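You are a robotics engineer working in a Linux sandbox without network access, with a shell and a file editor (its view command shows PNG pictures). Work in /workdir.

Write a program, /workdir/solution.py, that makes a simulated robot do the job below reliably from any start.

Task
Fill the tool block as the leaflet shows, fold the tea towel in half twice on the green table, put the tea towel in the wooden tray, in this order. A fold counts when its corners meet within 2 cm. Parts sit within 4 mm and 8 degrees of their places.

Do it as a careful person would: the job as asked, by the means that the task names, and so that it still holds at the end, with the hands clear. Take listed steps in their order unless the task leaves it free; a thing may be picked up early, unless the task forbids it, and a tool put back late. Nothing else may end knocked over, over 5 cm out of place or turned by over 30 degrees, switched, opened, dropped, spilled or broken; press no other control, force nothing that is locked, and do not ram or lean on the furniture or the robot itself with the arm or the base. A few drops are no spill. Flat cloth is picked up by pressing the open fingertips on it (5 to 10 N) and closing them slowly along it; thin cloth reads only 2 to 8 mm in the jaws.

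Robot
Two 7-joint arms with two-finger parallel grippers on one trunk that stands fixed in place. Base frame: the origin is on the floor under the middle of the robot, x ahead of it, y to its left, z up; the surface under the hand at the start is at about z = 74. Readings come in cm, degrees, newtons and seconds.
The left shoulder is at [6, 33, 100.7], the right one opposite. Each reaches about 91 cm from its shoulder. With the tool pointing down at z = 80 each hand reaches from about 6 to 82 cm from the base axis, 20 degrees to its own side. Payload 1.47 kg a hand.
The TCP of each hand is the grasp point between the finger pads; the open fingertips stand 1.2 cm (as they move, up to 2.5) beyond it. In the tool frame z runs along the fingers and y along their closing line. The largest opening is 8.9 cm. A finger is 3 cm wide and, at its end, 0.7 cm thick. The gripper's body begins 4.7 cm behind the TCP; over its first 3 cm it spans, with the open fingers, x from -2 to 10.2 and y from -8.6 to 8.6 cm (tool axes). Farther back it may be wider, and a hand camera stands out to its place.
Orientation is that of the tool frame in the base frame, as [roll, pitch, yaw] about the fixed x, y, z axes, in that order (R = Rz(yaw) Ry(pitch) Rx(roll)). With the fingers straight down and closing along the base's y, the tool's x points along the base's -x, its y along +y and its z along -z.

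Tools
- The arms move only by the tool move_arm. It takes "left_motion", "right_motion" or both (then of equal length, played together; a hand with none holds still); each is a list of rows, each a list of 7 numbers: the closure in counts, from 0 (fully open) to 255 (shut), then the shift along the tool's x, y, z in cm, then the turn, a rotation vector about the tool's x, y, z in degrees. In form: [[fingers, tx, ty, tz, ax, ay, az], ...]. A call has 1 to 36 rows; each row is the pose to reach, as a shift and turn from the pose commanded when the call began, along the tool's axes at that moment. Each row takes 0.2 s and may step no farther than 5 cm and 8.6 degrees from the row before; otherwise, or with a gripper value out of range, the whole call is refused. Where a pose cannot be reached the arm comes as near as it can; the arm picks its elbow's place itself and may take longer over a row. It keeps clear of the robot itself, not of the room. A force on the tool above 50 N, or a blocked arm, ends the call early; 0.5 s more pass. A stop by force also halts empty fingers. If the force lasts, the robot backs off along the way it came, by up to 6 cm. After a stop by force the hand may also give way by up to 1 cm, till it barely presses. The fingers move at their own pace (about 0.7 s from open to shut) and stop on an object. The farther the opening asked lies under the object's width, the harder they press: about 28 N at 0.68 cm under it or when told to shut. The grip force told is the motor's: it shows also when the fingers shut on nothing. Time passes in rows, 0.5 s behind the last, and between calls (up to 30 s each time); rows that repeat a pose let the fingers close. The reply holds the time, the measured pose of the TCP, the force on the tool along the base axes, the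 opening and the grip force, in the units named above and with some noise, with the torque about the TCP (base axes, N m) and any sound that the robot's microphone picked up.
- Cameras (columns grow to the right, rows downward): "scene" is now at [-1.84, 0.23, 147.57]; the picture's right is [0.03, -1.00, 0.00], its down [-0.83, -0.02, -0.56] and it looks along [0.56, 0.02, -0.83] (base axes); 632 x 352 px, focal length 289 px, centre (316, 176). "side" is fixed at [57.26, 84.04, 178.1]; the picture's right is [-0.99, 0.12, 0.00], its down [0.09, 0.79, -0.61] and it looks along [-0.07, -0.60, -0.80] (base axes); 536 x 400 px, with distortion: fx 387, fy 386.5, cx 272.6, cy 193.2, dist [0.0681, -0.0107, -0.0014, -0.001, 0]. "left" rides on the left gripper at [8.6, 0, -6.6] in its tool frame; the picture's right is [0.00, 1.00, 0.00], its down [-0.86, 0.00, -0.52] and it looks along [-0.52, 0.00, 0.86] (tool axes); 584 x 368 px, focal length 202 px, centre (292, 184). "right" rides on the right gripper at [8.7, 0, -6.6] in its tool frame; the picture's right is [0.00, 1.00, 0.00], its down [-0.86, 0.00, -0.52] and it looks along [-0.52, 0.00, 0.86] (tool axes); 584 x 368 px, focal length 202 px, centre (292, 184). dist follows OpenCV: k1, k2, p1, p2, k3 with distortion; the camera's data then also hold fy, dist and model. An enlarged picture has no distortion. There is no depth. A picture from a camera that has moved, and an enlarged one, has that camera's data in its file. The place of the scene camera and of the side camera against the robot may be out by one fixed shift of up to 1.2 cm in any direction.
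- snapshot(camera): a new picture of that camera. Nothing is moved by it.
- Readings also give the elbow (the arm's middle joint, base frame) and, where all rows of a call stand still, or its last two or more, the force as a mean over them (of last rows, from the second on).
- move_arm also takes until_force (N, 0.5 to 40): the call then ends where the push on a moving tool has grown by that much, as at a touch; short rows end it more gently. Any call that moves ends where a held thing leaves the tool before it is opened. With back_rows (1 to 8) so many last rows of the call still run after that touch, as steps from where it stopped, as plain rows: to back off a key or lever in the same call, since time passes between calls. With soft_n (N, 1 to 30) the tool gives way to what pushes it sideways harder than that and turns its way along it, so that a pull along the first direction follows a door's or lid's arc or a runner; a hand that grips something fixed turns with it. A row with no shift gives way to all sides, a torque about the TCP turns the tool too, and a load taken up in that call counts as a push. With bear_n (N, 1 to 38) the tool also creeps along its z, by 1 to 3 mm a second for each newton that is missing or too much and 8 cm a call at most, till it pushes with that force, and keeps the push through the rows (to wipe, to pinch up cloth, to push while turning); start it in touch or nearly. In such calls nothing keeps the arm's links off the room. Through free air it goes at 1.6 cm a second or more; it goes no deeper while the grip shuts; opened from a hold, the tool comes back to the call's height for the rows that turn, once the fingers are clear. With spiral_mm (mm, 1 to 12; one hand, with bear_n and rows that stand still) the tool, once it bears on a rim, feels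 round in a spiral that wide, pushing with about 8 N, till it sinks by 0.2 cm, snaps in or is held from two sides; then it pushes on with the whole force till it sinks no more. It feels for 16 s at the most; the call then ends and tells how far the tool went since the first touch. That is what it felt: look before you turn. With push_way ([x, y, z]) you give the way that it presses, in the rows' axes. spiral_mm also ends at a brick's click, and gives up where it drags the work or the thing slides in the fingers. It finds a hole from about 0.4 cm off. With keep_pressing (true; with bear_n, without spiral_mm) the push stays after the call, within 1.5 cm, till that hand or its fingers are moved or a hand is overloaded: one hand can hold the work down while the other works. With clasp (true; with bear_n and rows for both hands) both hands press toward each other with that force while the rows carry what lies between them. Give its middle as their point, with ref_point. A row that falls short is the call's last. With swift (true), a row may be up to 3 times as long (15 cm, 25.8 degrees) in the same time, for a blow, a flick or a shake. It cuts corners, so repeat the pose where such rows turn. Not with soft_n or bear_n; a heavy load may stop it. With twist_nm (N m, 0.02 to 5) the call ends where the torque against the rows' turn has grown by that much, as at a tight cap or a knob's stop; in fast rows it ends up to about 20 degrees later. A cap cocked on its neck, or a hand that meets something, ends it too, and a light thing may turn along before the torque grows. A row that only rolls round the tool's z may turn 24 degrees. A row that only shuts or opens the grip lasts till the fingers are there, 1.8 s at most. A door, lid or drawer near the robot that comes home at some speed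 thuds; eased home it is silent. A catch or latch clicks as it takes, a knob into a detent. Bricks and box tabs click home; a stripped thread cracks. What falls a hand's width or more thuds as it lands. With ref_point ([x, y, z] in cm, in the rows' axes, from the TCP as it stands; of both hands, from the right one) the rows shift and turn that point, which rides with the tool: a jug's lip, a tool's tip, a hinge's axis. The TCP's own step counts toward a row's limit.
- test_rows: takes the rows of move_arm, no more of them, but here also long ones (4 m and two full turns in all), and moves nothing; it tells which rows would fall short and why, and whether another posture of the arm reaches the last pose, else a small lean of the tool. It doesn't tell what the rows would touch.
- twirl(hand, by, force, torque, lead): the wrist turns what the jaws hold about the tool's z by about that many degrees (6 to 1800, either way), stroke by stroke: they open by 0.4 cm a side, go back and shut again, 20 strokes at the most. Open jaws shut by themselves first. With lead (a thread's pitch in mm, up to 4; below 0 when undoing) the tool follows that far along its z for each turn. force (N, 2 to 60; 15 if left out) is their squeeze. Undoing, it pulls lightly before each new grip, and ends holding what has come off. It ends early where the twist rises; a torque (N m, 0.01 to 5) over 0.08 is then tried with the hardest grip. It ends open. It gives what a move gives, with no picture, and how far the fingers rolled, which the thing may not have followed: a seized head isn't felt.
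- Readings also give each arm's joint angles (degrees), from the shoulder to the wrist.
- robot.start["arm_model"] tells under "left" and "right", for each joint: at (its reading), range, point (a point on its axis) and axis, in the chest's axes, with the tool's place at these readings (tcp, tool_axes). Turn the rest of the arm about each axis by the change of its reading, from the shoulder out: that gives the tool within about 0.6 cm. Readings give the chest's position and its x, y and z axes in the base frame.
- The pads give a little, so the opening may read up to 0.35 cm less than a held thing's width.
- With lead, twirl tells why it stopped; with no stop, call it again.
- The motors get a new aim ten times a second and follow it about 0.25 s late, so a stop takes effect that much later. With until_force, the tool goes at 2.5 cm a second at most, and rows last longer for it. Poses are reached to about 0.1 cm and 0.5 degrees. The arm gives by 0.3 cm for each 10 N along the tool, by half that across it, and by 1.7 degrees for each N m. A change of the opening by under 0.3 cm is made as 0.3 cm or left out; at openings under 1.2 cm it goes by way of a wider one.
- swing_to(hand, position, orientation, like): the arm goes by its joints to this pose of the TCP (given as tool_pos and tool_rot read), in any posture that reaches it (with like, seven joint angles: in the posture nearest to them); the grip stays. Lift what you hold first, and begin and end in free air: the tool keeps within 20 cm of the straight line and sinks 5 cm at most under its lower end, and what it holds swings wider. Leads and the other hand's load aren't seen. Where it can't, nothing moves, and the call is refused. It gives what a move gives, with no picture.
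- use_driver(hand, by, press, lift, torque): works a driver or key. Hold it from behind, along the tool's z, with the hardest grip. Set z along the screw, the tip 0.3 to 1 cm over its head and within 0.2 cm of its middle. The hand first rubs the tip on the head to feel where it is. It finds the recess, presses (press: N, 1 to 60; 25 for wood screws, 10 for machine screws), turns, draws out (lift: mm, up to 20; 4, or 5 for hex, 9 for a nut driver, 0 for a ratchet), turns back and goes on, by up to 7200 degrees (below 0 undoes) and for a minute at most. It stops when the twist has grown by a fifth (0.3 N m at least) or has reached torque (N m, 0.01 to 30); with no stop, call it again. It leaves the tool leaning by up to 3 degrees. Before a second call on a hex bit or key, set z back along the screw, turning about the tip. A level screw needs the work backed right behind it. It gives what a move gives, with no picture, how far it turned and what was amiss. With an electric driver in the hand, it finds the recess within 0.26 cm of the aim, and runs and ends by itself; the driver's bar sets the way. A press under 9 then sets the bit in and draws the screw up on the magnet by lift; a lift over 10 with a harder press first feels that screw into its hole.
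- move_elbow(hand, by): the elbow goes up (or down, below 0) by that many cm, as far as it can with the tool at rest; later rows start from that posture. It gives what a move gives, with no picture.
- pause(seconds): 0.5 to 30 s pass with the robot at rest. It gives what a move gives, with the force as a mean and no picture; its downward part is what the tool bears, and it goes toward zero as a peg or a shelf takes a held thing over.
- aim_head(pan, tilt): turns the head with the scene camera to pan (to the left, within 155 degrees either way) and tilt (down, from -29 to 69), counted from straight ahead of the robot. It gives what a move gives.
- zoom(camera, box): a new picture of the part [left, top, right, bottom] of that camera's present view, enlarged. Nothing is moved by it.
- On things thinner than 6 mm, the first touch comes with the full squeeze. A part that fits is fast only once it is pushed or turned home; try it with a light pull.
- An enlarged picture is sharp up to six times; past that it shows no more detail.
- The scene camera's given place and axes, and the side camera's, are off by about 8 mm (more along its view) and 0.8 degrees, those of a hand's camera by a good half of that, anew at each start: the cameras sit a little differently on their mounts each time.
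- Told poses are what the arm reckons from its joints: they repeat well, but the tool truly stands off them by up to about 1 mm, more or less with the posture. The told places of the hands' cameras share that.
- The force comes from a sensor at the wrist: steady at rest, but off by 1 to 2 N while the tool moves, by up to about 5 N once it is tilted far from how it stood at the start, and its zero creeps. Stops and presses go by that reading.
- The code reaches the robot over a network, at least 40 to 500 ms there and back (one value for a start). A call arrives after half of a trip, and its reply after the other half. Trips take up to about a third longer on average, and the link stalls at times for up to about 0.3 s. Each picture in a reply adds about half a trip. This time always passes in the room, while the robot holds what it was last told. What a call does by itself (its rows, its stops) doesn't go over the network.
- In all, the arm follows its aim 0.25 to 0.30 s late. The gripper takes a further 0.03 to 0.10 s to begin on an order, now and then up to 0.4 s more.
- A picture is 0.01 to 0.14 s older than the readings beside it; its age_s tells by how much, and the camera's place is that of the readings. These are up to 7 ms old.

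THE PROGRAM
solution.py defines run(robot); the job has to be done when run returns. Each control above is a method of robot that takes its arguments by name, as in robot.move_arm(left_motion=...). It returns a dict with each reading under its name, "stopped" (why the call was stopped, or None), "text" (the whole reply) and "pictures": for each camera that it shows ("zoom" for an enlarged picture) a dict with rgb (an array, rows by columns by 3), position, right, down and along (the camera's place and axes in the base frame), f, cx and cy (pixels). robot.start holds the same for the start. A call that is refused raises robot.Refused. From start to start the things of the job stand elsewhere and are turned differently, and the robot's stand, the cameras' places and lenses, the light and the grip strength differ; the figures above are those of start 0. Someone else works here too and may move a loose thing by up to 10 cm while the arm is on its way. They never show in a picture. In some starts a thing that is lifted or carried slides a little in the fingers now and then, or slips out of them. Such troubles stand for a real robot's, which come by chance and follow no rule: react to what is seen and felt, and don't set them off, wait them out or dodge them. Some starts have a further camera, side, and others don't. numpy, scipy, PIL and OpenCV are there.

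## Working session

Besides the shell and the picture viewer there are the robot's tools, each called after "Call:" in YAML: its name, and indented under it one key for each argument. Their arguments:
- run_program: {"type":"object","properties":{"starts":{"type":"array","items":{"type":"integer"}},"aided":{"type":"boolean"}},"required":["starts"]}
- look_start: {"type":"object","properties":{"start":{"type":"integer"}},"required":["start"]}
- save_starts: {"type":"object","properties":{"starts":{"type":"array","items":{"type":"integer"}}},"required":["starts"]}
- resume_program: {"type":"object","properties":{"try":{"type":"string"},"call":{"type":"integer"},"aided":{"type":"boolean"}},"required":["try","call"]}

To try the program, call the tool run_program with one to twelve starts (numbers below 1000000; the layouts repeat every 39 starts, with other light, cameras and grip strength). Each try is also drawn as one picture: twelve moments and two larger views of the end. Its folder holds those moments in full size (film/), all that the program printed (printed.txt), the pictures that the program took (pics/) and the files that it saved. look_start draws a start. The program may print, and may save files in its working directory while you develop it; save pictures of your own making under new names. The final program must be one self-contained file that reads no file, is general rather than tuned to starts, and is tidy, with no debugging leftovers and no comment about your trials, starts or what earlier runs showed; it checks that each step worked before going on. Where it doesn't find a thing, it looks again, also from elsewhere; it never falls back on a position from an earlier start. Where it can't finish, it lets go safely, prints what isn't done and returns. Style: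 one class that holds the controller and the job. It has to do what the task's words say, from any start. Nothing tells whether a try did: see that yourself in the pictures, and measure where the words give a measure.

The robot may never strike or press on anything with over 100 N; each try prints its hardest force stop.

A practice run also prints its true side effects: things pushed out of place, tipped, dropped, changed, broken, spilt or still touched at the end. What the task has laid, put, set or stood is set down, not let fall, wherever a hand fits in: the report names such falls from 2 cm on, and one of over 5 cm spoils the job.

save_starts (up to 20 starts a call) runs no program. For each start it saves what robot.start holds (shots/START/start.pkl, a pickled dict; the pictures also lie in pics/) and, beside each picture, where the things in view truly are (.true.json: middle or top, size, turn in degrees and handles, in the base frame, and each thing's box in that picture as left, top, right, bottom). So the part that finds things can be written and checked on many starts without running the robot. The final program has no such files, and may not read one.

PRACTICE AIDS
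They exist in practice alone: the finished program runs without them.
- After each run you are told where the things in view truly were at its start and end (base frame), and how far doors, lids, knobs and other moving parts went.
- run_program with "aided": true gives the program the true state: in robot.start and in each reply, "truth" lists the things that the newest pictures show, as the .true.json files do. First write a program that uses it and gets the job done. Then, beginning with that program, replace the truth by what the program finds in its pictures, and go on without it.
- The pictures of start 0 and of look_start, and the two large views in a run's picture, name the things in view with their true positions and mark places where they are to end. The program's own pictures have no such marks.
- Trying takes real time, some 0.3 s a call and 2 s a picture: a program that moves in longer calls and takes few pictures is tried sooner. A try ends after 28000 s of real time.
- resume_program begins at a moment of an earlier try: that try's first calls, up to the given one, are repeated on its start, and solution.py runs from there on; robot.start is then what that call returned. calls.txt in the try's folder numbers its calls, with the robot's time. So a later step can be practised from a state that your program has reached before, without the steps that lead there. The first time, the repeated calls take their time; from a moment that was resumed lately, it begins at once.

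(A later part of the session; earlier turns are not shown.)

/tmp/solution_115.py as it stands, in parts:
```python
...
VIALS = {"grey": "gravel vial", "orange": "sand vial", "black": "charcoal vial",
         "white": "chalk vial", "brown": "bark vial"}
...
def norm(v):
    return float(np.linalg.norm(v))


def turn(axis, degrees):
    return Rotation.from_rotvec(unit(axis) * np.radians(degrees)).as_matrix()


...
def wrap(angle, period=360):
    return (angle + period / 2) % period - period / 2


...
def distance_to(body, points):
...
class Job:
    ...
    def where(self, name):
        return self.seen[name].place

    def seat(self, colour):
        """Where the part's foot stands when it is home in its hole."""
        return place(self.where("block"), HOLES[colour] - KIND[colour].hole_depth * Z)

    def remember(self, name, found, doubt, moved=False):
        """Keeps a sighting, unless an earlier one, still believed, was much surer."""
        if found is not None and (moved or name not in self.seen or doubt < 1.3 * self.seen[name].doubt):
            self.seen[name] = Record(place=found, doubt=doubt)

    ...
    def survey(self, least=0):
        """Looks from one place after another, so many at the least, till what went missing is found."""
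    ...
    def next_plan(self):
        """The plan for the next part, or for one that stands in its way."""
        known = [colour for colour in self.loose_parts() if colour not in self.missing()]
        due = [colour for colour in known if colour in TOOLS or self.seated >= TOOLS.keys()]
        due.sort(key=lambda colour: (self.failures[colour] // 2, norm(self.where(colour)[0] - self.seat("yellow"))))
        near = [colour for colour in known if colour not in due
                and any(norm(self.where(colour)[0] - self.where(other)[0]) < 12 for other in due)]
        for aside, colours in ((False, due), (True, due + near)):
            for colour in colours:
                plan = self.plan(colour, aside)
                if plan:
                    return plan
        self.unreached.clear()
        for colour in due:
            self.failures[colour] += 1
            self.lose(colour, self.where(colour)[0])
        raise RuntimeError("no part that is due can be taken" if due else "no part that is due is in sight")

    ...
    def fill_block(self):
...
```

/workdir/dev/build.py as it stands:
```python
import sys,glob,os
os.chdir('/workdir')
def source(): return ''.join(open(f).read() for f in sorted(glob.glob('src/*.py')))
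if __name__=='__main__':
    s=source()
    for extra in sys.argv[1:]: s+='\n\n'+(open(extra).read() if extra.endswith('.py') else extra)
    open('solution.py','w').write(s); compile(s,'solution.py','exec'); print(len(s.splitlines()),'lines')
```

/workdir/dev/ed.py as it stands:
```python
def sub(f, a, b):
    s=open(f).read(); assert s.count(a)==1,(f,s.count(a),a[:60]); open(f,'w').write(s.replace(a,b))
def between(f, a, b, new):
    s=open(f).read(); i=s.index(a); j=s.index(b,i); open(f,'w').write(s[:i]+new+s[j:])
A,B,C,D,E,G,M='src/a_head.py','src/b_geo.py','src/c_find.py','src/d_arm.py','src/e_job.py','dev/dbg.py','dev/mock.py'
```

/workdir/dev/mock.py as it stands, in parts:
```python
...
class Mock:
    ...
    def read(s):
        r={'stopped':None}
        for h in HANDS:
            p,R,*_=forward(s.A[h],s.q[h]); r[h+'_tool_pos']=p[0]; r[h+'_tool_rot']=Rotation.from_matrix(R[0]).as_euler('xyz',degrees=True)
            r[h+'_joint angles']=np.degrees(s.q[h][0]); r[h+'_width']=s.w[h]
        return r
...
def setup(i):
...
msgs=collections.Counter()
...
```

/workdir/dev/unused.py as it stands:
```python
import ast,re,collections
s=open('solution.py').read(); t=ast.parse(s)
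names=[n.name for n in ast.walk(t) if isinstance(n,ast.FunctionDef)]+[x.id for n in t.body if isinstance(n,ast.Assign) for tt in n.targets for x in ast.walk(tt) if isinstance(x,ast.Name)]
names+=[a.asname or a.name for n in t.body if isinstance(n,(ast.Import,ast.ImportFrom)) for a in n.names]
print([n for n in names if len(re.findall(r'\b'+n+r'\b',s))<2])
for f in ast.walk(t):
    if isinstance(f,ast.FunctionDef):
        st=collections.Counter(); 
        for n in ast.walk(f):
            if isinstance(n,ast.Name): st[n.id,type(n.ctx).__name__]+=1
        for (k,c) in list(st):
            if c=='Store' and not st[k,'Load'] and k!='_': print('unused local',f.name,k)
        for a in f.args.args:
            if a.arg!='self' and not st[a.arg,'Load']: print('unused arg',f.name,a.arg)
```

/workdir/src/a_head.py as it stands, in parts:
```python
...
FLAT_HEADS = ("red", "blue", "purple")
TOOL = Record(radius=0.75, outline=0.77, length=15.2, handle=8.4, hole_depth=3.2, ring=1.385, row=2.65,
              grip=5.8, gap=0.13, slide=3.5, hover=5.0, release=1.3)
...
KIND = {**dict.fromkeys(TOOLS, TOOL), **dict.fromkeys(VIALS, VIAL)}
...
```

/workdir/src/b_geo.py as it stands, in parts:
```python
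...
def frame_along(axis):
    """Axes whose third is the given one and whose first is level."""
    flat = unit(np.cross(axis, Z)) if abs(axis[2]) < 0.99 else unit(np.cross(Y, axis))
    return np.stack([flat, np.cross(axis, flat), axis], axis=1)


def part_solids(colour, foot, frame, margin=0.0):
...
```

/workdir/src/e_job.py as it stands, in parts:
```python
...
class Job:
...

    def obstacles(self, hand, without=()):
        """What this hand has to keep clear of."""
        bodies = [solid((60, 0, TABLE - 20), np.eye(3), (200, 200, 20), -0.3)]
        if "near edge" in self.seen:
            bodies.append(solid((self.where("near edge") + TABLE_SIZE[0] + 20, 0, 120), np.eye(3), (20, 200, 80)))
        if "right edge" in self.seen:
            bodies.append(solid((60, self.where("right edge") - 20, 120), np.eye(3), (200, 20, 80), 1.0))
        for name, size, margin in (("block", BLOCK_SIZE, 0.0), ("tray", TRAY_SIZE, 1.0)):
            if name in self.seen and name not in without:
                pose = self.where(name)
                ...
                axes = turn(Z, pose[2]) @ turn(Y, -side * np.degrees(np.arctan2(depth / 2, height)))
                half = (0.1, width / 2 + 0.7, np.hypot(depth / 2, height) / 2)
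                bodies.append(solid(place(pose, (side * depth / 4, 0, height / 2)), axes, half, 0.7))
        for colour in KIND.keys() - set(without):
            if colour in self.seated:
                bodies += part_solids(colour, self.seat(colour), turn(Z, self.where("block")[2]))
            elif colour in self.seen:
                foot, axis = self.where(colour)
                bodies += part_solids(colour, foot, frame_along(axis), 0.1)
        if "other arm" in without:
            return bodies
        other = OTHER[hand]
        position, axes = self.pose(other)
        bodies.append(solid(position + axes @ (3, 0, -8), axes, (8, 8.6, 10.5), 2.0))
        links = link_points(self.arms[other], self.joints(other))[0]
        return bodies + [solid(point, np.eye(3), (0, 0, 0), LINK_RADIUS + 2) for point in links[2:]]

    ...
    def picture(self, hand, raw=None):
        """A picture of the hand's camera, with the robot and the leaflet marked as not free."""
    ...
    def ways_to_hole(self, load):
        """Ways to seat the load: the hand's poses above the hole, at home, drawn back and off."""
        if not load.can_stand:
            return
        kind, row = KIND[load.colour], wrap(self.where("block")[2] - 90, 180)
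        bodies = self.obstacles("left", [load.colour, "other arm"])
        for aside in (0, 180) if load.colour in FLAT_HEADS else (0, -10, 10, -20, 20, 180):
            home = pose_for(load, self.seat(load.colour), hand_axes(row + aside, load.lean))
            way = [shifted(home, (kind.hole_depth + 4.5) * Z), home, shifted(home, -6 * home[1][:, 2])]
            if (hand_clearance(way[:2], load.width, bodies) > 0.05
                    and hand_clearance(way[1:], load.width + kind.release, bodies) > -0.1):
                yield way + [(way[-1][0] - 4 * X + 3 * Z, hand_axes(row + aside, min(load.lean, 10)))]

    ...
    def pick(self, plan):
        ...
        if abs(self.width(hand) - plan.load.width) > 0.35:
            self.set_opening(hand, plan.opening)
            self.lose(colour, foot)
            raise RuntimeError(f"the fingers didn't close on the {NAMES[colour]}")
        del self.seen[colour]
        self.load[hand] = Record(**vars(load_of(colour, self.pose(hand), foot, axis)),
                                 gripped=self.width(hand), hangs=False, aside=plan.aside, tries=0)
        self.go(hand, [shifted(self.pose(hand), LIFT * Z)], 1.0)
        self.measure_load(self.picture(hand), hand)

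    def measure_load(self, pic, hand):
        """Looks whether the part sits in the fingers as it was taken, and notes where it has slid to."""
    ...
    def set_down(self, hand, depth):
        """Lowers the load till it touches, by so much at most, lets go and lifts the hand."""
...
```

Call:
run_program:
  starts: [31300]

```text
start 31300: the program ran to its end; ended at 31 s after 16 calls; force stops 0; side effects: none; picture: runs/116_start31300/film.png
truly, at the start (base frame, cm): tool block middle [66.4, 20.2, 76.0], turned -100.0 degrees; little spade middle [45.7, 21.6, 74.7], turned -180.0 degrees; little rake middle [36.0, 22.9, 74.7], turned -177.0 degrees; little tamper middle [50.9, 27.2, 74.7], turned -176.0 degrees; little brush middle [41.4, 23.7, 74.7], turned 176.0 degrees; little dibber middle [56.3, 24.1, 74.7], turned -173.0 degrees; gravel vial middle [75.3, -15.3, 77.0], turned -109.0 degrees; sand vial middle [67.0, -3.5, 77.0], turned -45.0 degrees; charcoal vial middle [66.7, -16.1, 77.0], turned 175.0 degrees; chalk vial middle [52.1, 10.2, 77.0], turned 56.0 degrees; bark vial middle [45.1, 10.1, 77.0], turned 138.0 degrees; tea towel middle [48.1, -15.1, 74.1], its own corners [[33.0, -35.4, 74.1], [61.1, -35.9, 74.1], [62.5, 4.3, 74.1], [34.4, 4.9, 74.1]], 100% lying open; green table top [71.5, -10.0, 74.0], turned 90.0 degrees; wooden tray top [62.6, -52.3, 74.5], turned 71.0 degrees
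truly, at the end (base frame, cm): tool block middle [66.4, 20.2, 76.0], turned -100.0 degrees; little spade middle [45.7, 21.6, 74.7], turned -180.0 degrees; little rake middle [36.0, 22.9, 74.7], turned -177.0 degrees; little tamper middle [50.9, 27.2, 74.7], turned -176.0 degrees; little brush middle [41.4, 23.7, 74.7], turned 176.0 degrees; little dibber middle [56.3, 24.1, 74.7], turned -173.0 degrees; gravel vial middle [75.3, -15.3, 77.0], turned -109.0 degrees; sand vial middle [67.0, -3.5, 77.0], turned -45.0 degrees; charcoal vial middle [66.7, -16.1, 77.0], turned 175.0 degrees; chalk vial middle [52.1, 10.2, 77.0], turned 56.0 degrees; bark vial middle [45.1, 10.1, 77.0], turned 138.0 degrees; tea towel middle [48.1, -15.1, 74.1], its own corners [[33.0, -35.4, 74.1], [61.1, -35.9, 74.1], [62.5, 4.3, 74.1], [34.4, 4.9, 74.1]], 100% lying open; green table top [71.5, -10.0, 74.0], turned 90.0 degrees; wooden tray top [62.6, -52.3, 74.5], turned 71.0 degrees; folded yellow t-shirt middle [56.5, 66.8, 77.1], turned -89.0 degrees; folded yellow t-shirt middle [56.8, 67.2, 75.0], turned -91.0 degrees
```

```bash
cd /workdir && python dev/build.py && cmp solution.py /tmp/solution_115.py; cat runs/116_start31300/log.txt
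```

```text
2153 lines
[16 p6 t30] mounts [ 0.04  0.4   1.08  0.05 -0.03  0.08] [-0.67  0.24  0.18  0.01  0.05  0.45] {'left': np.float64(0.9032258064516129), 'right': np.float64(1.0)} missing set()
red -47 43 ['0: 1.54 1.56 b3 True', '-3: 1.54 1.56 b3 True', '-5: 1.54 1.56 b3 True', '-7: 1.54 1.56 b3 True', '-10: 1.54 1.56 b3 True', '5: 1.54 1.56 b3 True', '180: -0.80 -0.80 b5 False']
red -52 38 ['0: 1.65 1.67 b3 True', '-3: 1.65 1.67 b3 True', '-5: 1.65 1.67 b3 True', '-7: 1.65 1.67 b3 True', '-10: 1.65 1.67 b3 True', '5: 1.65 1.67 b3 True', '180: -0.80 -0.80 b5 False']
red -42 48 ['0: 1.45 1.47 b3 True', '-3: 1.45 1.47 b3 True', '-5: 1.45 1.47 b3 True', '-7: 1.45 1.47 b3 True', '-10: 1.45 1.47 b3 True', '5: 1.45 1.47 b3 True', '180: -0.80 -0.80 b5 False']
blue -47 43 ['0: 1.54 1.56 b3 True', '-3: 1.54 1.56 b3 True', '-5: 1.54 1.56 b3 True', '-7: 1.54 1.56 b3 True', '-10: 1.54 1.56 b3 True', '5: 1.54 1.56 b3 True', '180: -0.80 -0.80 b5 False']
blue -52 38 ['0: 1.65 1.67 b3 True', '-3: 1.65 1.67 b3 True', '-5: 1.65 1.67 b3 True', '-7: 1.65 1.67 b3 True', '-10: 1.65 1.67 b3 True', '5: 1.65 1.67 b3 True', '180: -0.80 -0.80 b6 False']
blue -42 48 ['0: 1.45 1.47 b3 True', '-3: 1.45 1.47 b3 True', '-5: 1.45 1.47 b3 True', '-7: 1.45 1.47 b3 True', '-10: 1.45 1.47 b3 True', '5: 1.45 1.47 b3 True', '180: -0.80 -0.80 b5 False']
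yellow -47 43 ['0: 1.54 1.56 b3 True', '-3: 1.54 1.56 b3 True', '-5: 1.54 1.56 b3 True', '-7: 1.54 1.56 b3 True', '-10: 1.54 1.56 b3 True', '5: 1.54 1.56 b3 True', '180: -0.80 -0.80 b5 False']
yellow -52 38 ['0: 1.65 1.67 b3 True', '-3: 1.65 1.67 b3 True', '-5: 1.65 1.67 b3 True', '-7: 1.65 1.67 b3 True', '-10: 1.65 1.67 b3 True', '5: 1.65 1.67 b3 True', '180: -0.80 -0.80 b5 False']
yellow -42 48 ['0: 1.45 1.47 b3 True', '-3: 1.45 1.47 b3 True', '-5: 1.45 1.47 b3 True', '-7: 1.45 1.47 b3 True', '-10: 1.45 1.47 b3 True', '5: 1.45 1.47 b3 True', '180: -0.80 -0.80 b5 False']
purple -47 43 ['0: 1.54 1.56 b3 True', '-3: 1.54 1.56 b3 True', '-5: 1.54 1.56 b3 True', '-7: 1.54 1.56 b3 True', '-10: 1.54 1.56 b3 True', '5: 1.54 1.56 b3 True', '180: -0.79 -0.80 b5 False']
purple -52 38 ['0: 1.65 1.67 b3 True', '-3: 1.65 1.67 b3 True', '-5: 1.65 1.67 b3 True', '-7: 1.65 1.67 b3 True', '-10: 1.65 1.67 b3 True', '5: 1.65 1.67 b3 True', '180: -0.76 -0.80 b5 False']
purple -42 48 ['0: 1.45 1.47 b3 True', '-3: 1.45 1.47 b3 True', '-5: 1.45 1.47 b3 True', '-7: 1.45 1.47 b3 True', '-10: 1.45 1.47 b3 True', '5: 1.45 1.47 b3 True', '180: -0.79 -0.80 b5 False']
pink -47 43 ['0: 0.06 0.06 b18 True', '-3: 0.66 0.66 b18 True', '-5: 1.15 1.15 b18 True', '-7: 1.54 1.56 b3 True', '-10: 1.54 1.56 b3 True', '5: -0.08 -0.08 b18 True', '180: 0.03 -0.80 b5 False']
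pink -52 38 ['0: 1.03 1.03 b18 True', '-3: 1.31 1.31 b18 True', '-5: 1.63 1.63 b18 True', '-7: 1.65 1.67 b3 True', '-10: 1.65 1.67 b3 True', '5: 0.98 0.98 b18 True', '180: 0.46 -0.73 b5 False']
pink -42 48 ['0: -0.17 -0.17 b18 True', '-3: 0.57 0.57 b17 True', '-5: 1.04 1.04 b17 True', '-7: 1.45 1.47 b3 True', '-10: 1.45 1.47 b3 True', '5: -0.99 -0.99 b18 True', '180: -0.29 -0.80 b5 False']
['red', 'blue', 'yellow', 'purple', 'pink', 'grey', 'orange', 'black', 'white', 'brown'] [('grey', array([ 74.89, -15.39,  74.  ])), ('orange', array([66.84, -3.34, 74.  ])), ('black', array([ 66.35, -16.18,  74.  ])), ('white', array([52.04, 10.13, 74.  ])), ('brown', array([44.94, 10.  , 74.  ]))] [ 66.38  19.98 259.99  -0.21] [90.32 16.2   9.2 ]
[16 p6 t30] END real 48 cpu 19
```

```bash
cd /workdir && grep -o "dyaw -\?[0-9]*" -r runs/*/log.txt | awk '{print $2}' | sort -n | uniq -c; grep "dyaw" -r runs/*/log.txt | awk '{v=$NF; if (v>6||v<-6) print $1, v}' | sed 's/\/log.txt.* / /' | while read d v; do s=${d##*start}; echo "$d layout $((s%39)) $v"; done | tail -30; grep -n "self.obstacles(" src/*.py | wc -l
```

```text
      1 -18
      1 -2
     63 -1
    158 0
     32 1
      4 2
      1 3
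runs/073_start27321 layout 21 -18
9
```

```bash
cd /workdir && python - <<'E'
exec(open('dev/ed.py').read())
sub(E,'''    def obstacles(self, hand, without=()):
        """What this hand has to keep clear of."""''','''    def obstacles(self, hand, without=(), room=0.1):
        """What this hand has to keep clear of, with so much room round the loose parts."""''')
sub(E,"bodies += part_solids(colour, foot, frame_along(axis), 0.1)","bodies += part_solids(colour, foot, frame_along(axis), room)")
sub(E,'''        bodies = self.obstacles("left", [load.colour, "other arm"])
        for aside in (0, 180) if load.colour in FLAT_HEADS else (0, -10, 10, -20, 20, 180):''','''        bodies = self.obstacles("left", [load.colour, "other arm"], 0.6)
        for aside in (0, 180) if kind is TOOL else (0, -10, 10, -20, 20, 180):''')
E
grep -n "def part_solids" -A16 src/b_geo.py; sed -n 720,752p src/e_job.py; grep -n "def shows_part" -A14 src/c_find.py
```

```text
87:def part_solids(colour, foot, frame, margin=0.0):
88-    kind, axis = KIND[colour], frame[:, 2]
89-    if kind is VIAL:
90-        spans = [(0, kind.length - kind.cap, kind.radius, None), (0, kind.length, kind.cap_radius, None)]
91-    else:
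92-        head = (1.2, 0.35) if colour in FLAT_HEADS else (0.7, None)
93-        spans = [(0, kind.handle, kind.radius, None), (kind.handle, 12, 0.4, None), (11.6, kind.length, *head)]
94-    return [solid(foot + axis * (a + b) / 2, frame, (r, thick or r, (b - a) / 2), margin, thick is None)
95-            for a, b, r, thick in spans]
96-
97-
98-def fingertip(width):
99-    """How far the fingertips stand beyond the TCP at this opening."""
100-    return np.sqrt(5.5 ** 2 - (np.clip(width, 0, FULL_OPENING) / 2 - 0.85) ** 2) - 3.02
101-
102-
103-@lru_cache(maxsize=None)
        self.note_parts(pic)
        self.seated |= doubtful - self.seen.keys()
        return not self.loose_parts()

    def fill_block(self):
        setbacks = 0
        for _ in range(150):
            hand, colour = next((hand for hand in HANDS if self.load[hand]), None), None
            try:
                if not hand or "block" in self.missing():
                    self.survey()
                if "block" in self.missing():
                    raise RuntimeError("the block isn't in sight")
                if hand and self.load[hand]:
                    colour = self.load[hand].colour
                    self.deliver(hand)
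                elif self.loose_parts():
                    plan = self.next_plan()
                    colour = plan.colour
                    self.pick(plan)
                elif self.block_is_full():
                    return
            except self.troubles as trouble:
                print(f"Trying again: {trouble}.")
                self.failures[colour] += 1
                self.unfound = set()
                setbacks += 1
                if setbacks > 24:
                    break
        raise RuntimeError("the tool block isn't filled")

    # ------------------------------------------------------------------------------------ the towel

390:def shows_part(pic, colour, foot, axis):
391-    """Whether the picture shows the part's colour where its handle or cap should be."""
392-    heights = np.linspace(4.2, 7.8, 7) if KIND[colour] is TOOL else np.linspace(5.2, 6.2, 5)
393-    pixels = project(pic, foot + np.outer(heights, axis))
394-    shown = sample(pic.free, pixels) > 0.99
395-    return shown.sum() > 1 and sample(colour_map(pic, colour), pixels)[shown].mean() > 0.35
396-
397-
398-def find_again(pic, colour, foot, axis):
399-    """A part that is expected close to this pose, as (foot, axis); None if its outline doesn't show there."""
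400-    foot, axis, share = fit_part(pic, colour, foot, axis, np.array([X, Z, Y]), (0.5, 0.01, 0.5, 5))
401-    plain = colour in vial_colours(pic, foot, axis, 0.25) if colour in VIALS else shows_part(pic, colour, foot, axis)
402-    return (foot, axis) if share > 0.4 and plain else None
403-
404-
```

```bash
cd /workdir && ls -t dev | head -30; cat dev/mock.py | head -90; sed -n 1,107p src/e_job.py
```

```text
exp_w.py
exp_v.py
ends.py
dbg.py
cal2.py
cal1.py
exp_u.py
exp_s.py
exp_q.py
lp.py
f1.py
exp_t5.py
exp_t4.py
f3.py
rs3.py
ppsheet.py
exp_pp.py
rs2.py
exp_r.py
rsheet.py
exp_t3.py
ttest.py
vset.py
mkset.py
tt.sh
tsum.py
tset.py
exp_drop.py
vtest.py
cands2.py
# kinematic stand-in for the robot with perception replaced by the truth: checks the planner only
import signal,sys,pickle,time,traceback
sys.path.insert(0,'dev'); from build import source
exec(source())
np.set_printoptions(precision=1,suppress=True,linewidth=200)
T=pickle.load(open('dev/truth.pkl','rb'))
LEN={'spade':15.2,'rake':14.2,'tamper':14.2,'brush':14.8,'dibber':15.0}
class Mock:
    class Refused(Exception): pass
    def __init__(s,i):
        s.start=pickle.load(open(f'shots/{i}/start.pkl','rb')); s.A={h:arm_chain(s.start,h) for h in HANDS}
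        s.q={h:np.radians([s.start[h+'_joint angles']]) for h in HANDS}; s.w={h:8.88 for h in HANDS}; s.t=0; s.swings=0; s.hold={}
    def read(s):
        r={'stopped':None}
        for h in HANDS:
            p,R,*_=forward(s.A[h],s.q[h]); r[h+'_tool_pos']=p[0]; r[h+'_tool_rot']=Rotation.from_matrix(R[0]).as_euler('xyz',degrees=True)
            r[h+'_joint angles']=np.degrees(s.q[h][0]); r[h+'_width']=s.w[h]
        return r
    def move_arm(s,until_force=None,**kw):
        stop=None
        for h in HANDS:
            rows=kw.get(h+'_motion')
            if not rows: continue
            assert len(rows)<=36
            p,R,*_=forward(s.A[h],s.q[h]); p,R=p[0],R[0]; last=np.zeros(6)
            for r in rows:
                d=np.array(r[1:])-last; last=np.array(r[1:]); assert norm(d[:3])<=5 and norm(d[3:])<=8.6,(d,)
                P=(p+R@r[1:4],R@Rotation.from_rotvec(r[4:],degrees=True).as_matrix())
                if until_force and s.floor is not None and P[0][2]<s.floor: P=(P[0]*[1,1,0]+Z*s.floor,P[1]); stop='touch'
                s.q[h],ok=inverse(s.A[h],s.q[h],P,5); s.t+=.2; s.low=min(s.low,ease(s.A[h],s.q[h]))
                s.w[h]=max(8.9*(1-r[0]/255),s.hold.get(h,0))
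        s.t+=.6; return {**s.read(),'stopped':stop}
    floor=None; low=99
    def swing_to(s,hand,position,orientation,like):
        s.q[hand]=np.radians([like]); s.t+=4; s.swings+=1; return s.read()
class J(Job):
    def note_parts(s,*a,**k): return True
    def watch_block(s,*a): pass
    def block_is_full(s): s.look_from('left',s.where('block')[0]-4,s.where('block')[1],27,wrap(s.where('block')[2]-90,180)); return True
    def picture(s,*a): return None
    def note_furniture(s,*a): pass
    def note_block(s,*a): return True
    def measure_load(s,*a): pass
    def is_seated(s,*a): return True
    def calibrate(s,*a): pass
    def pick(s,plan):
        s.robot.floor=plan.poses[1][0][2]-.12; s.robot.hold[plan.hand]=plan.load.width
        s.log.append(f"{plan.colour[:3]}{'*'+plan.hand[0] if plan.aside else ''}{plan.lean if plan.lean not in(0,-47) else ''}{'!' if plan.opening-plan.load.width<1 else ''}"); super().pick(plan)
    def insert(s,h,way): s.robot.floor=way[1][0][2]; super().insert(h,way)
    def set_aside(s,h,way): s.robot.floor=way[1][0][2]; super().set_aside(h,way)
    def let_go(s,h,o): s.robot.hold[h]=0; super().let_go(h,o)
def setup(i):
    j=J(Mock(i)); t=T[i]; j.log=[]; tb=t['green table_top']['top']
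    j.remember('near edge',tb[0]-39,1); j.remember('right edge',tb[1]-59,1)
    B=t['tool block']; j.remember('block',np.array([*B['centre'][:2],B['yaw'],0]),1)
    W=t['wooden tray_top']; j.remember('tray',np.array([*W['top'][:2],W['yaw']+90]),1)
    j.remember('towel',bounding_box(np.array(t['tea towel']['corners'])[:,:2])[0],1)
    if 'tool block leaflet' in t: L=t['tool block leaflet']; lf=np.array([*L['centre'][:2],L['yaw']+90])
    else:
        s=j.robot.start; pic=Job.picture(j,'left',s['pictures']['left']); lf=find_leaflet(pic,tb[0]-39)[0]
        if lf is None: lf=find_leaflet(Job.picture(j,'right',s['pictures']['right']),tb[0]-39)[0]
    j.remember('leaflet',lf,1)
    for c,n in TOOLS.items():
        q=t['little '+n]; u=turn(Z,q['yaw']-90)@X; f=q['centre']-u*LEN[n]/2; f[2]=74.75; j.remember(c,(f,u),1)
    for c,n in VIALS.items(): j.remember(c,(np.r_[t[n]['centre'][:2],74],Z),1)
    return j
def boom(*a): raise TimeoutError
signal.signal(signal.SIGALRM,boom)
import itertools,collections,builtins
msgs=collections.Counter()
if __name__=='__main__':
  def print(*a,**k):
    if len(a)==1: msgs[a[0][14:]]+=1
    else: builtins.print(*a,**k)
  for i in map(int,sys.argv[1:]):
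    j=setup(i); t0=time.time(); signal.alarm(90); msgs.clear()
    try: j.survey(4); j.fill_block(); res='ok'
    except Exception as e: res='FAIL '+(str(e) if isinstance(e,RuntimeError) else repr(e)+' '+'>'.join(f.name for f in traceback.extract_tb(e.__traceback__)))
    print(i,res,f'sim {j.robot.t:.0f} cpu {time.time()-t0:.0f} sw {j.robot.swings} ease {j.robot.low:.0f}',' '.join(k for k,_ in itertools.groupby(j.log))[:200],dict(msgs),flush=True)


# -------------------------------------------------------------------------------------- the job

class Job:
    """The controller of both arms, what they have seen on the table, and the steps of the job.

    A step that finds that it didn't work raises RuntimeError; the job then looks and tries anew.
    """

    def __init__(self, robot):
        self.robot, self.reading = robot, robot.start
        self.arms = {hand: arm_chain(robot.start, hand) for hand in HANDS}
        self.opening = {hand: self.width(hand) for hand in HANDS}
        self.lens = {hand: (robot.start["pictures"][hand]["position"] - self.pose(hand)[0]) @ self.pose(hand)[1]
                     for hand in HANDS}
        self.mount = {hand: np.zeros(6) for hand in HANDS}
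        self.mount_fit = dict.fromkeys(HANDS, 0.6)
        self.balance = dict.fromkeys(HANDS)
        self.load = dict.fromkeys(HANDS)
        self.seen = {}
        self.seated, self.offered = set(), set()  # parts in their holes, and those that have been over them
        self.failures = Counter()
        self.unreached = Counter()  # how often a hand has found no way to a part
        self.viewpoints, self.leads = viewpoints(), []  # where to look from; the leads come first
        self.unfound = set()
        self.hindered = set()
        self.spine = 90.0  # where the towel's second fold faces
        self.tray_moved = np.zeros(3)
        self.troubles = (RuntimeError, robot.Refused, LookupError, ValueError, cv2.error)

    # ---------------------------------------------------------------------- readings and motion

    def pose(self, hand):
        axes = Rotation.from_euler("xyz", self.reading[f"{hand}_tool_rot"], degrees=True).as_matrix()
        return np.array(self.reading[f"{hand}_tool_pos"]), axes

    def joints(self, hand):
        return np.radians([self.reading[f"{hand}_joint angles"]])

    def width(self, hand):
        return self.reading[f"{hand}_width"]

    def send(self, paths, **options):
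        """One call of move_arm, with a row for each pose of the hands' paths."""
        motions = {}
        for hand, path in paths.items():
            position, axes = self.pose(hand)
            openings = np.broadcast_to(self.opening[hand], len(path))
            motions[f"{hand}_motion"] = [
                [round(255 * (1 - min(opening / FULL_OPENING, 1))), *((p - position) @ axes).tolist(),
                 *np.degrees(turn_between(axes, r) @ axes).tolist()] for (p, r), opening in zip(path, openings)]
            self.opening[hand] = float(openings[-1])
        self.reading = self.robot.move_arm(**motions, **options)
        self.check_loads()
        return self.reading["stopped"]

    def check_loads(self):
        """Notices by the opening when a load is gone, or has slid so far that it hangs by its cap or stem."""
        for hand, load in self.load.items():
            if load and self.width(hand) < 0.25:
                self.load[hand] = None
                self.lose(load.colour, self.pose(hand)[0])
                raise RuntimeError(f"the {NAMES[load.colour]} slipped out of the fingers")
            if load and not load.hangs and self.width(hand) < load.gripped - 0.17:
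                load.foot, load.hangs = load.foot - KIND[load.colour].slide * load.axis, True
                raise RuntimeError(f"the {NAMES[load.colour]} has slid far in the fingers")

    def move(self, hand, poses, step=4.0, **options):
        """Goes through the poses in straight lines; gives the reason if it was stopped."""
        path = [self.pose(hand)]
        for pose in poses:
            if norm(pose[0] - path[-1][0]) > 0.02 or norm(turn_between(path[-1][1], pose[1])) > 0.002:
                path += between(path[-1], pose, step, 6.5) + [pose]
        for first in range(1, len(path), 22):
            rows = path[first:first + 22]
            if self.send({hand: rows + rows[-1:]}, **options):
                return self.reading["stopped"]
        return None

    def glide(self, ways, step, **options):
        """Takes the hands through their poses together without a halt; gives the reason if it was stopped."""
        paths = {hand: [self.pose(hand)] for hand in ways}
        for poses in zip(*ways.values()):
            count = max(len(between(paths[hand][-1], pose, step, 6.5)) for hand, pose in zip(ways, poses))
            for hand, pose in zip(ways, poses):
                paths[hand] += between(paths[hand][-1], pose, step, 6.5, count)
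        for first in range(1, max(map(len, paths.values())), 35):
            rows = {hand: path[first:first + 35] for hand, path in paths.items()}
            if self.send({hand: path + path[-1:] for hand, path in rows.items()}, **options):
                return self.reading["stopped"]
        return None

    def go(self, hand, poses, step=4.0, **options):
        """A move that has to get there."""
        stopped = self.move(hand, poses, step, **options)
        position, axes = self.pose(hand)
        if stopped or norm(position - poses[-1][0]) > 0.7 or norm(turn_between(axes, poses[-1][1])) > 0.05:
            if not options:
                self.hindered.add(hand)
            raise RuntimeError(f"the {hand} hand didn't get through ({stopped or 'it fell short'})")

    def set_opening(self, hand, opening):
        if abs(opening - self.opening[hand]) > 0.01:
            self.opening[hand] = opening
            self.send({hand: [self.pose(hand)]})
```

```bash
cd /workdir && nproc && python - <<'E'
exec(open('dev/ed.py').read())
sub(E,'''        near = [colour for colour in known if colour not in due
                and any(norm(self.where(colour)[0] - self.where(other)[0]) < 12 for other in due)]''','''        places = [self.where(colour)[0] for colour in due] + [self.seat(colour) - 10 * X for colour in due]
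        near = [colour for colour in known if colour not in due
                and any(norm(self.where(colour)[0] - spot) < 12 for spot in places)]''')
E
cat > dev/mock2.py <<'E'
import sys,os
src=open('dev/mock.py').read().split("if __name__")[0]
if os.environ.get('OLD'): src=src.replace("exec(source())","exec(open('/tmp/solution_115.py').read())")
exec(src)
def print(*a,**k):
    if len(a)==1: msgs[a[0][14:]]+=1
    else: builtins.print(*a,**k)
for i in map(int,sys.argv[1:]):
    j=setup(i%39); rng=np.random.default_rng(i); t0=time.time(); signal.alarm(200); msgs.clear()
    if i>=39:
        c=list(VIALS)[rng.integers(5)]; B=j.where('block'); row=wrap(B[2]-90,180)
        for _ in range(500):
            f=np.r_[B[:2],74]+turn(Z,row)@[-rng.uniform(6.8,16),rng.uniform(-13,13),0]
            if min(distance_to(b,(f+2*Z)[None]).min() for b in j.obstacles('left',[c,'other arm'])[1:])>2.0: break
        j.remember(c,(f,Z),40,True)
    try: j.survey(4); j.fill_block(); res='ok'
    except Exception as e: res='FAIL '+(str(e) if isinstance(e,RuntimeError) else repr(e)+' '+'>'.join(f.name for f in traceback.extract_tb(e.__traceback__)))
    print(i,res,f'sim {j.robot.t:.0f} cpu {time.time()-t0:.0f}',' '.join(k for k,_ in itertools.groupby(j.log))[:120],dict(msgs),flush=True)
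E
export OMP_NUM_THREADS=1 OPENBLAS_NUM_THREADS=1; timeout 200 python dev/mock2.py 22 21 61
```

```text
2
22 ok sim 313 cpu 8 pin-52 yel red-42 pur blu whi ora bro gre40 bla30 {}
21 ok sim 304 cpu 8 pin yel red pur blu gre15 ora bro bla15 whi15 {}
61 ok sim 348 cpu 11 red-35 pur blu-52 pin*l pin-52 bla*l yel-52 bla whi ora15 bro gre40 {}
```

```bash
cd /workdir && export OMP_NUM_THREADS=1 OPENBLAS_NUM_THREADS=1; (timeout 570 python dev/mock2.py $(seq 39 77) > /tmp/m_new.txt 2>&1 &) ; OLD=1 timeout 570 python dev/mock2.py $(seq 39 77) > /tmp/m_old.txt 2>&1; sleep 5; for f in old new; do echo $f $(wc -l < /tmp/m_$f.txt) ok $(grep -c " ok " /tmp/m_$f.txt) asides $(grep -o '\*[lr]' /tmp/m_$f.txt | wc -l); grep -v " ok .*{}" /tmp/m_$f.txt | cut -c1-260; done
```

```text
old 39 ok 38 asides 32
46 FAIL the tool block isn't filled sim 1295 cpu 40 yel red pur blu gre*l {}
new 39 ok 38 asides 33
46 FAIL the tool block isn't filled sim 1295 cpu 42 yel red pur blu gre*l {}
```

```bash
cd /workdir && cat > /tmp/d46.py <<'E'
import sys; sys.argv=['x']
exec(open('dev/mock2.py').read().split("for i in map")[0])
i=46
j=setup(i%39); rng=np.random.default_rng(i)
c=list(VIALS)[rng.integers(5)]; B=j.where('block'); row=wrap(B[2]-90,180)
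for _ in range(500):
    f=np.r_[B[:2],74]+turn(Z,row)@[-rng.uniform(6.8,16),rng.uniform(-13,13),0]
    if min(distance_to(b,(f+2*Z)[None]).min() for b in j.obstacles('left',[c,'other arm'])[1:])>2.0: break
j.remember(c,(f,Z),40,True)
print('moved',c,f,'block',B,'seat',j.seat('pink'))
for k in KIND: print(k,*j.where(k))
old=J.set_aside; n=[0]
def sa(s,h,way):
    k=s.load[h].colour; old(s,h,way); print('aside',k,s.where(k)[0]); n[0]+=1
    if n[0]>5: sys.exit()
J.set_aside=sa
j.survey(4); j.fill_block()
E
python /tmp/d46.py
```

```text
moved black [49.2 43.1 74. ] block [ 56.3  49.5 -86.    0. ] seat [59.6 40.3 74.8]
red [34.6 29.9 74.8] [0.1 1.  0. ]
blue [26.7 28.6 74.8] [-0.1  1.   0. ]
yellow [41.1 31.8 74.8] [-0.1  1.   0. ]
purple [30.6 29.7 74.8] [-0.  1.  0.]
pink [46.  34.9 74.8] [-0.1  1.   0. ]
grey [41.7 25.2 74. ] [0. 0. 1.]
orange [64.5 14.2 74. ] [0. 0. 1.]
black [49.2 43.1 74. ] [0. 0. 1.]
white [63.7 24.9 74. ] [0. 0. 1.]
brown [32.3 24.8 74. ] [0. 0. 1.]
aside grey [47. 25. 74.]
aside grey [43. 25. 74.]
aside grey [47. 25. 74.]
aside grey [43. 25. 74.]
aside grey [47. 25. 74.]
aside grey [43. 25. 74.]
```

```bash
cd /workdir && python - <<'E'
exec(open('dev/ed.py').read())
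sub(E,'''        near = [colour for colour in known if colour not in due
                and any(norm(self.where(colour)[0] - spot) < 12 for spot in places)]
        for aside, colours in ((False, due), (True, due + near)):''','''        gaps = {colour: min((norm(self.where(colour)[0] - spot) for spot in places), default=np.inf) for colour in known}
        near = [colour for colour in sorted(known, key=gaps.get) if colour not in due and gaps[colour] < 12]
        for aside, colours in ((False, due), (True, sorted(due + near, key=lambda colour: self.asides[colour]))):''')
sub(E,'''        self.unreached = Counter()  # how often a hand has found no way to a part
''','''        self.unreached = Counter()  # how often a hand has found no way to a part
        self.asides = Counter()  # how often a part has been set aside
''')
sub(E,'''        self.measure_load(self.picture(hand), hand)
        self.set_down(hand, 4.5)''','''        self.measure_load(self.picture(hand), hand)
        self.asides[self.load[hand].colour] += 1
        self.set_down(hand, 4.5)''')
E
awk 'length>120' src/*.py
export OMP_NUM_THREADS=1 OPENBLAS_NUM_THREADS=1; (timeout 560 python dev/mock2.py 46 $(seq 78 116) > /tmp/m_a.txt 2>&1 &) ; timeout 560 python dev/mock2.py $(seq 0 38) > /tmp/m_b.txt 2>&1; sleep 15; for f in a b; do echo $f $(wc -l < /tmp/m_$f.txt) ok $(grep -c " ok " /tmp/m_$f.txt) asides $(grep -o '\*[lr]' /tmp/m_$f.txt | wc -l); grep -v " ok .*{}" /tmp/m_$f.txt | cut -c1-260; done; head -1 /tmp/m_a.txt; grep '\*' /tmp/m_b.txt
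```

```text
        gaps = {colour: min((norm(self.where(colour)[0] - spot) for spot in places), default=np.inf) for colour in known}
a 40 ok 40 asides 31
b 39 ok 39 asides 28
46 ok sim 324 cpu 10 yel red pur blu bla*l pin bla whi gre ora bro {}
0 ok sim 363 cpu 9 pin-35 yel red pur blu bro gre bla15 whi*l40 whi ora*l40 ora {}
2 ok sim 401 cpu 18 pin-42 yel red pur blu ora whi15 gre*l30 gre bro*l30 bro15 bla*r30 bla {}
3 ok sim 355 cpu 14 pin! red yel pur blu whi gre ora15 bla*l40 bla bro*r15 bro {}
4 ok sim 326 cpu 12 pin-42 red! yel pur blu whi gre bro ora bla*l15 bla {}
10 ok sim 340 cpu 9 yel! pin-42 red pur blu bro gre ora30 whi40 bla*r15 bla {}
11 ok sim 367 cpu 10 pin yel red pur blu bro gre whi*l15 whi bla*l40 bla ora*r ora {}
16 ok sim 336 cpu 9 pin yel red pur blu bla30 whi ora30 bro40 gre*r15 gre {}
17 ok sim 335 cpu 15 yel pin! red blu pur bro whi15 gre bla15 ora*l30 ora {}
20 ok sim 389 cpu 13 pin yel red pur blu bro whi*l15 whi bla*l30 bla ora*l48 ora gre*r gre {}
25 ok sim 361 cpu 12 pin! yel red pur blu bro whi ora*l15 ora bla*l15 bla gre*l30 gre {}
32 ok sim 366 cpu 9 pin yel red pur blu gre whi15 bro15 ora*r30 ora bla*r15 bla {}
34 ok sim 411 cpu 60 pin! yel red pur blu bro bla*l bla gre*l15 gre ora*l40 whi*r30 whi ora*l ora {}
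```

```bash
cd /workdir && python - <<'E'
exec(open('dev/ed.py').read())
sub(E,"min((norm(self.where(colour)[0] - spot) for spot in places), default=np.inf) for colour in known}","min((norm(self.where(colour)[0] - p) for p in places), default=np.inf) for colour in known}")
E
awk 'length>120' src/*.py; python dev/build.py; python dev/unused.py
export OMP_NUM_THREADS=1 OPENBLAS_NUM_THREADS=1; (OLD=1 timeout 560 python dev/mock2.py $(seq 0 38) > /tmp/m_c.txt 2>&1 &) ; timeout 560 python dev/mock2.py $(seq 117 155) > /tmp/m_d.txt 2>&1; sleep 10; for f in c d; do echo $f $(wc -l < /tmp/m_$f.txt) ok $(grep -c " ok " /tmp/m_$f.txt) asides $(grep -o '\*[lr]' /tmp/m_$f.txt | wc -l); grep -v " ok .*{}" /tmp/m_$f.txt | cut -c1-260; done; diff <(cut -d' ' -f1,7- /tmp/m_c.txt) <(cut -d' ' -f1,7- /tmp/m_b.txt)
```

```text
2156 lines
['__init__']
c 38 ok 38 asides 28
d 39 ok 39 asides 30
16c16
< 15 pin-42 yel red pur blu whi ora15 bla gre bro30 {}
---
> 15 pin yel red pur blu whi ora15 bla gre bro30 {}
23c23
< 22 pin yel red-42 pur blu whi ora bro gre40 bla30 {}
---
> 22 pin-52 yel red-42 pur blu whi ora bro gre40 bla30 {}
35c35
< 34 pin! yel red pur blu bro bla*l bla gre*l15 gre ora*l40 ora*l ora whi*r15 whi15 {}
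---
> 34 pin! yel red pur blu bro bla*l bla gre*l15 gre ora*l40 whi*r30 whi ora*l ora {}
38a39
> 38 pin-35! yel red pur blu bro gre bla15 whi ora15 {}
```

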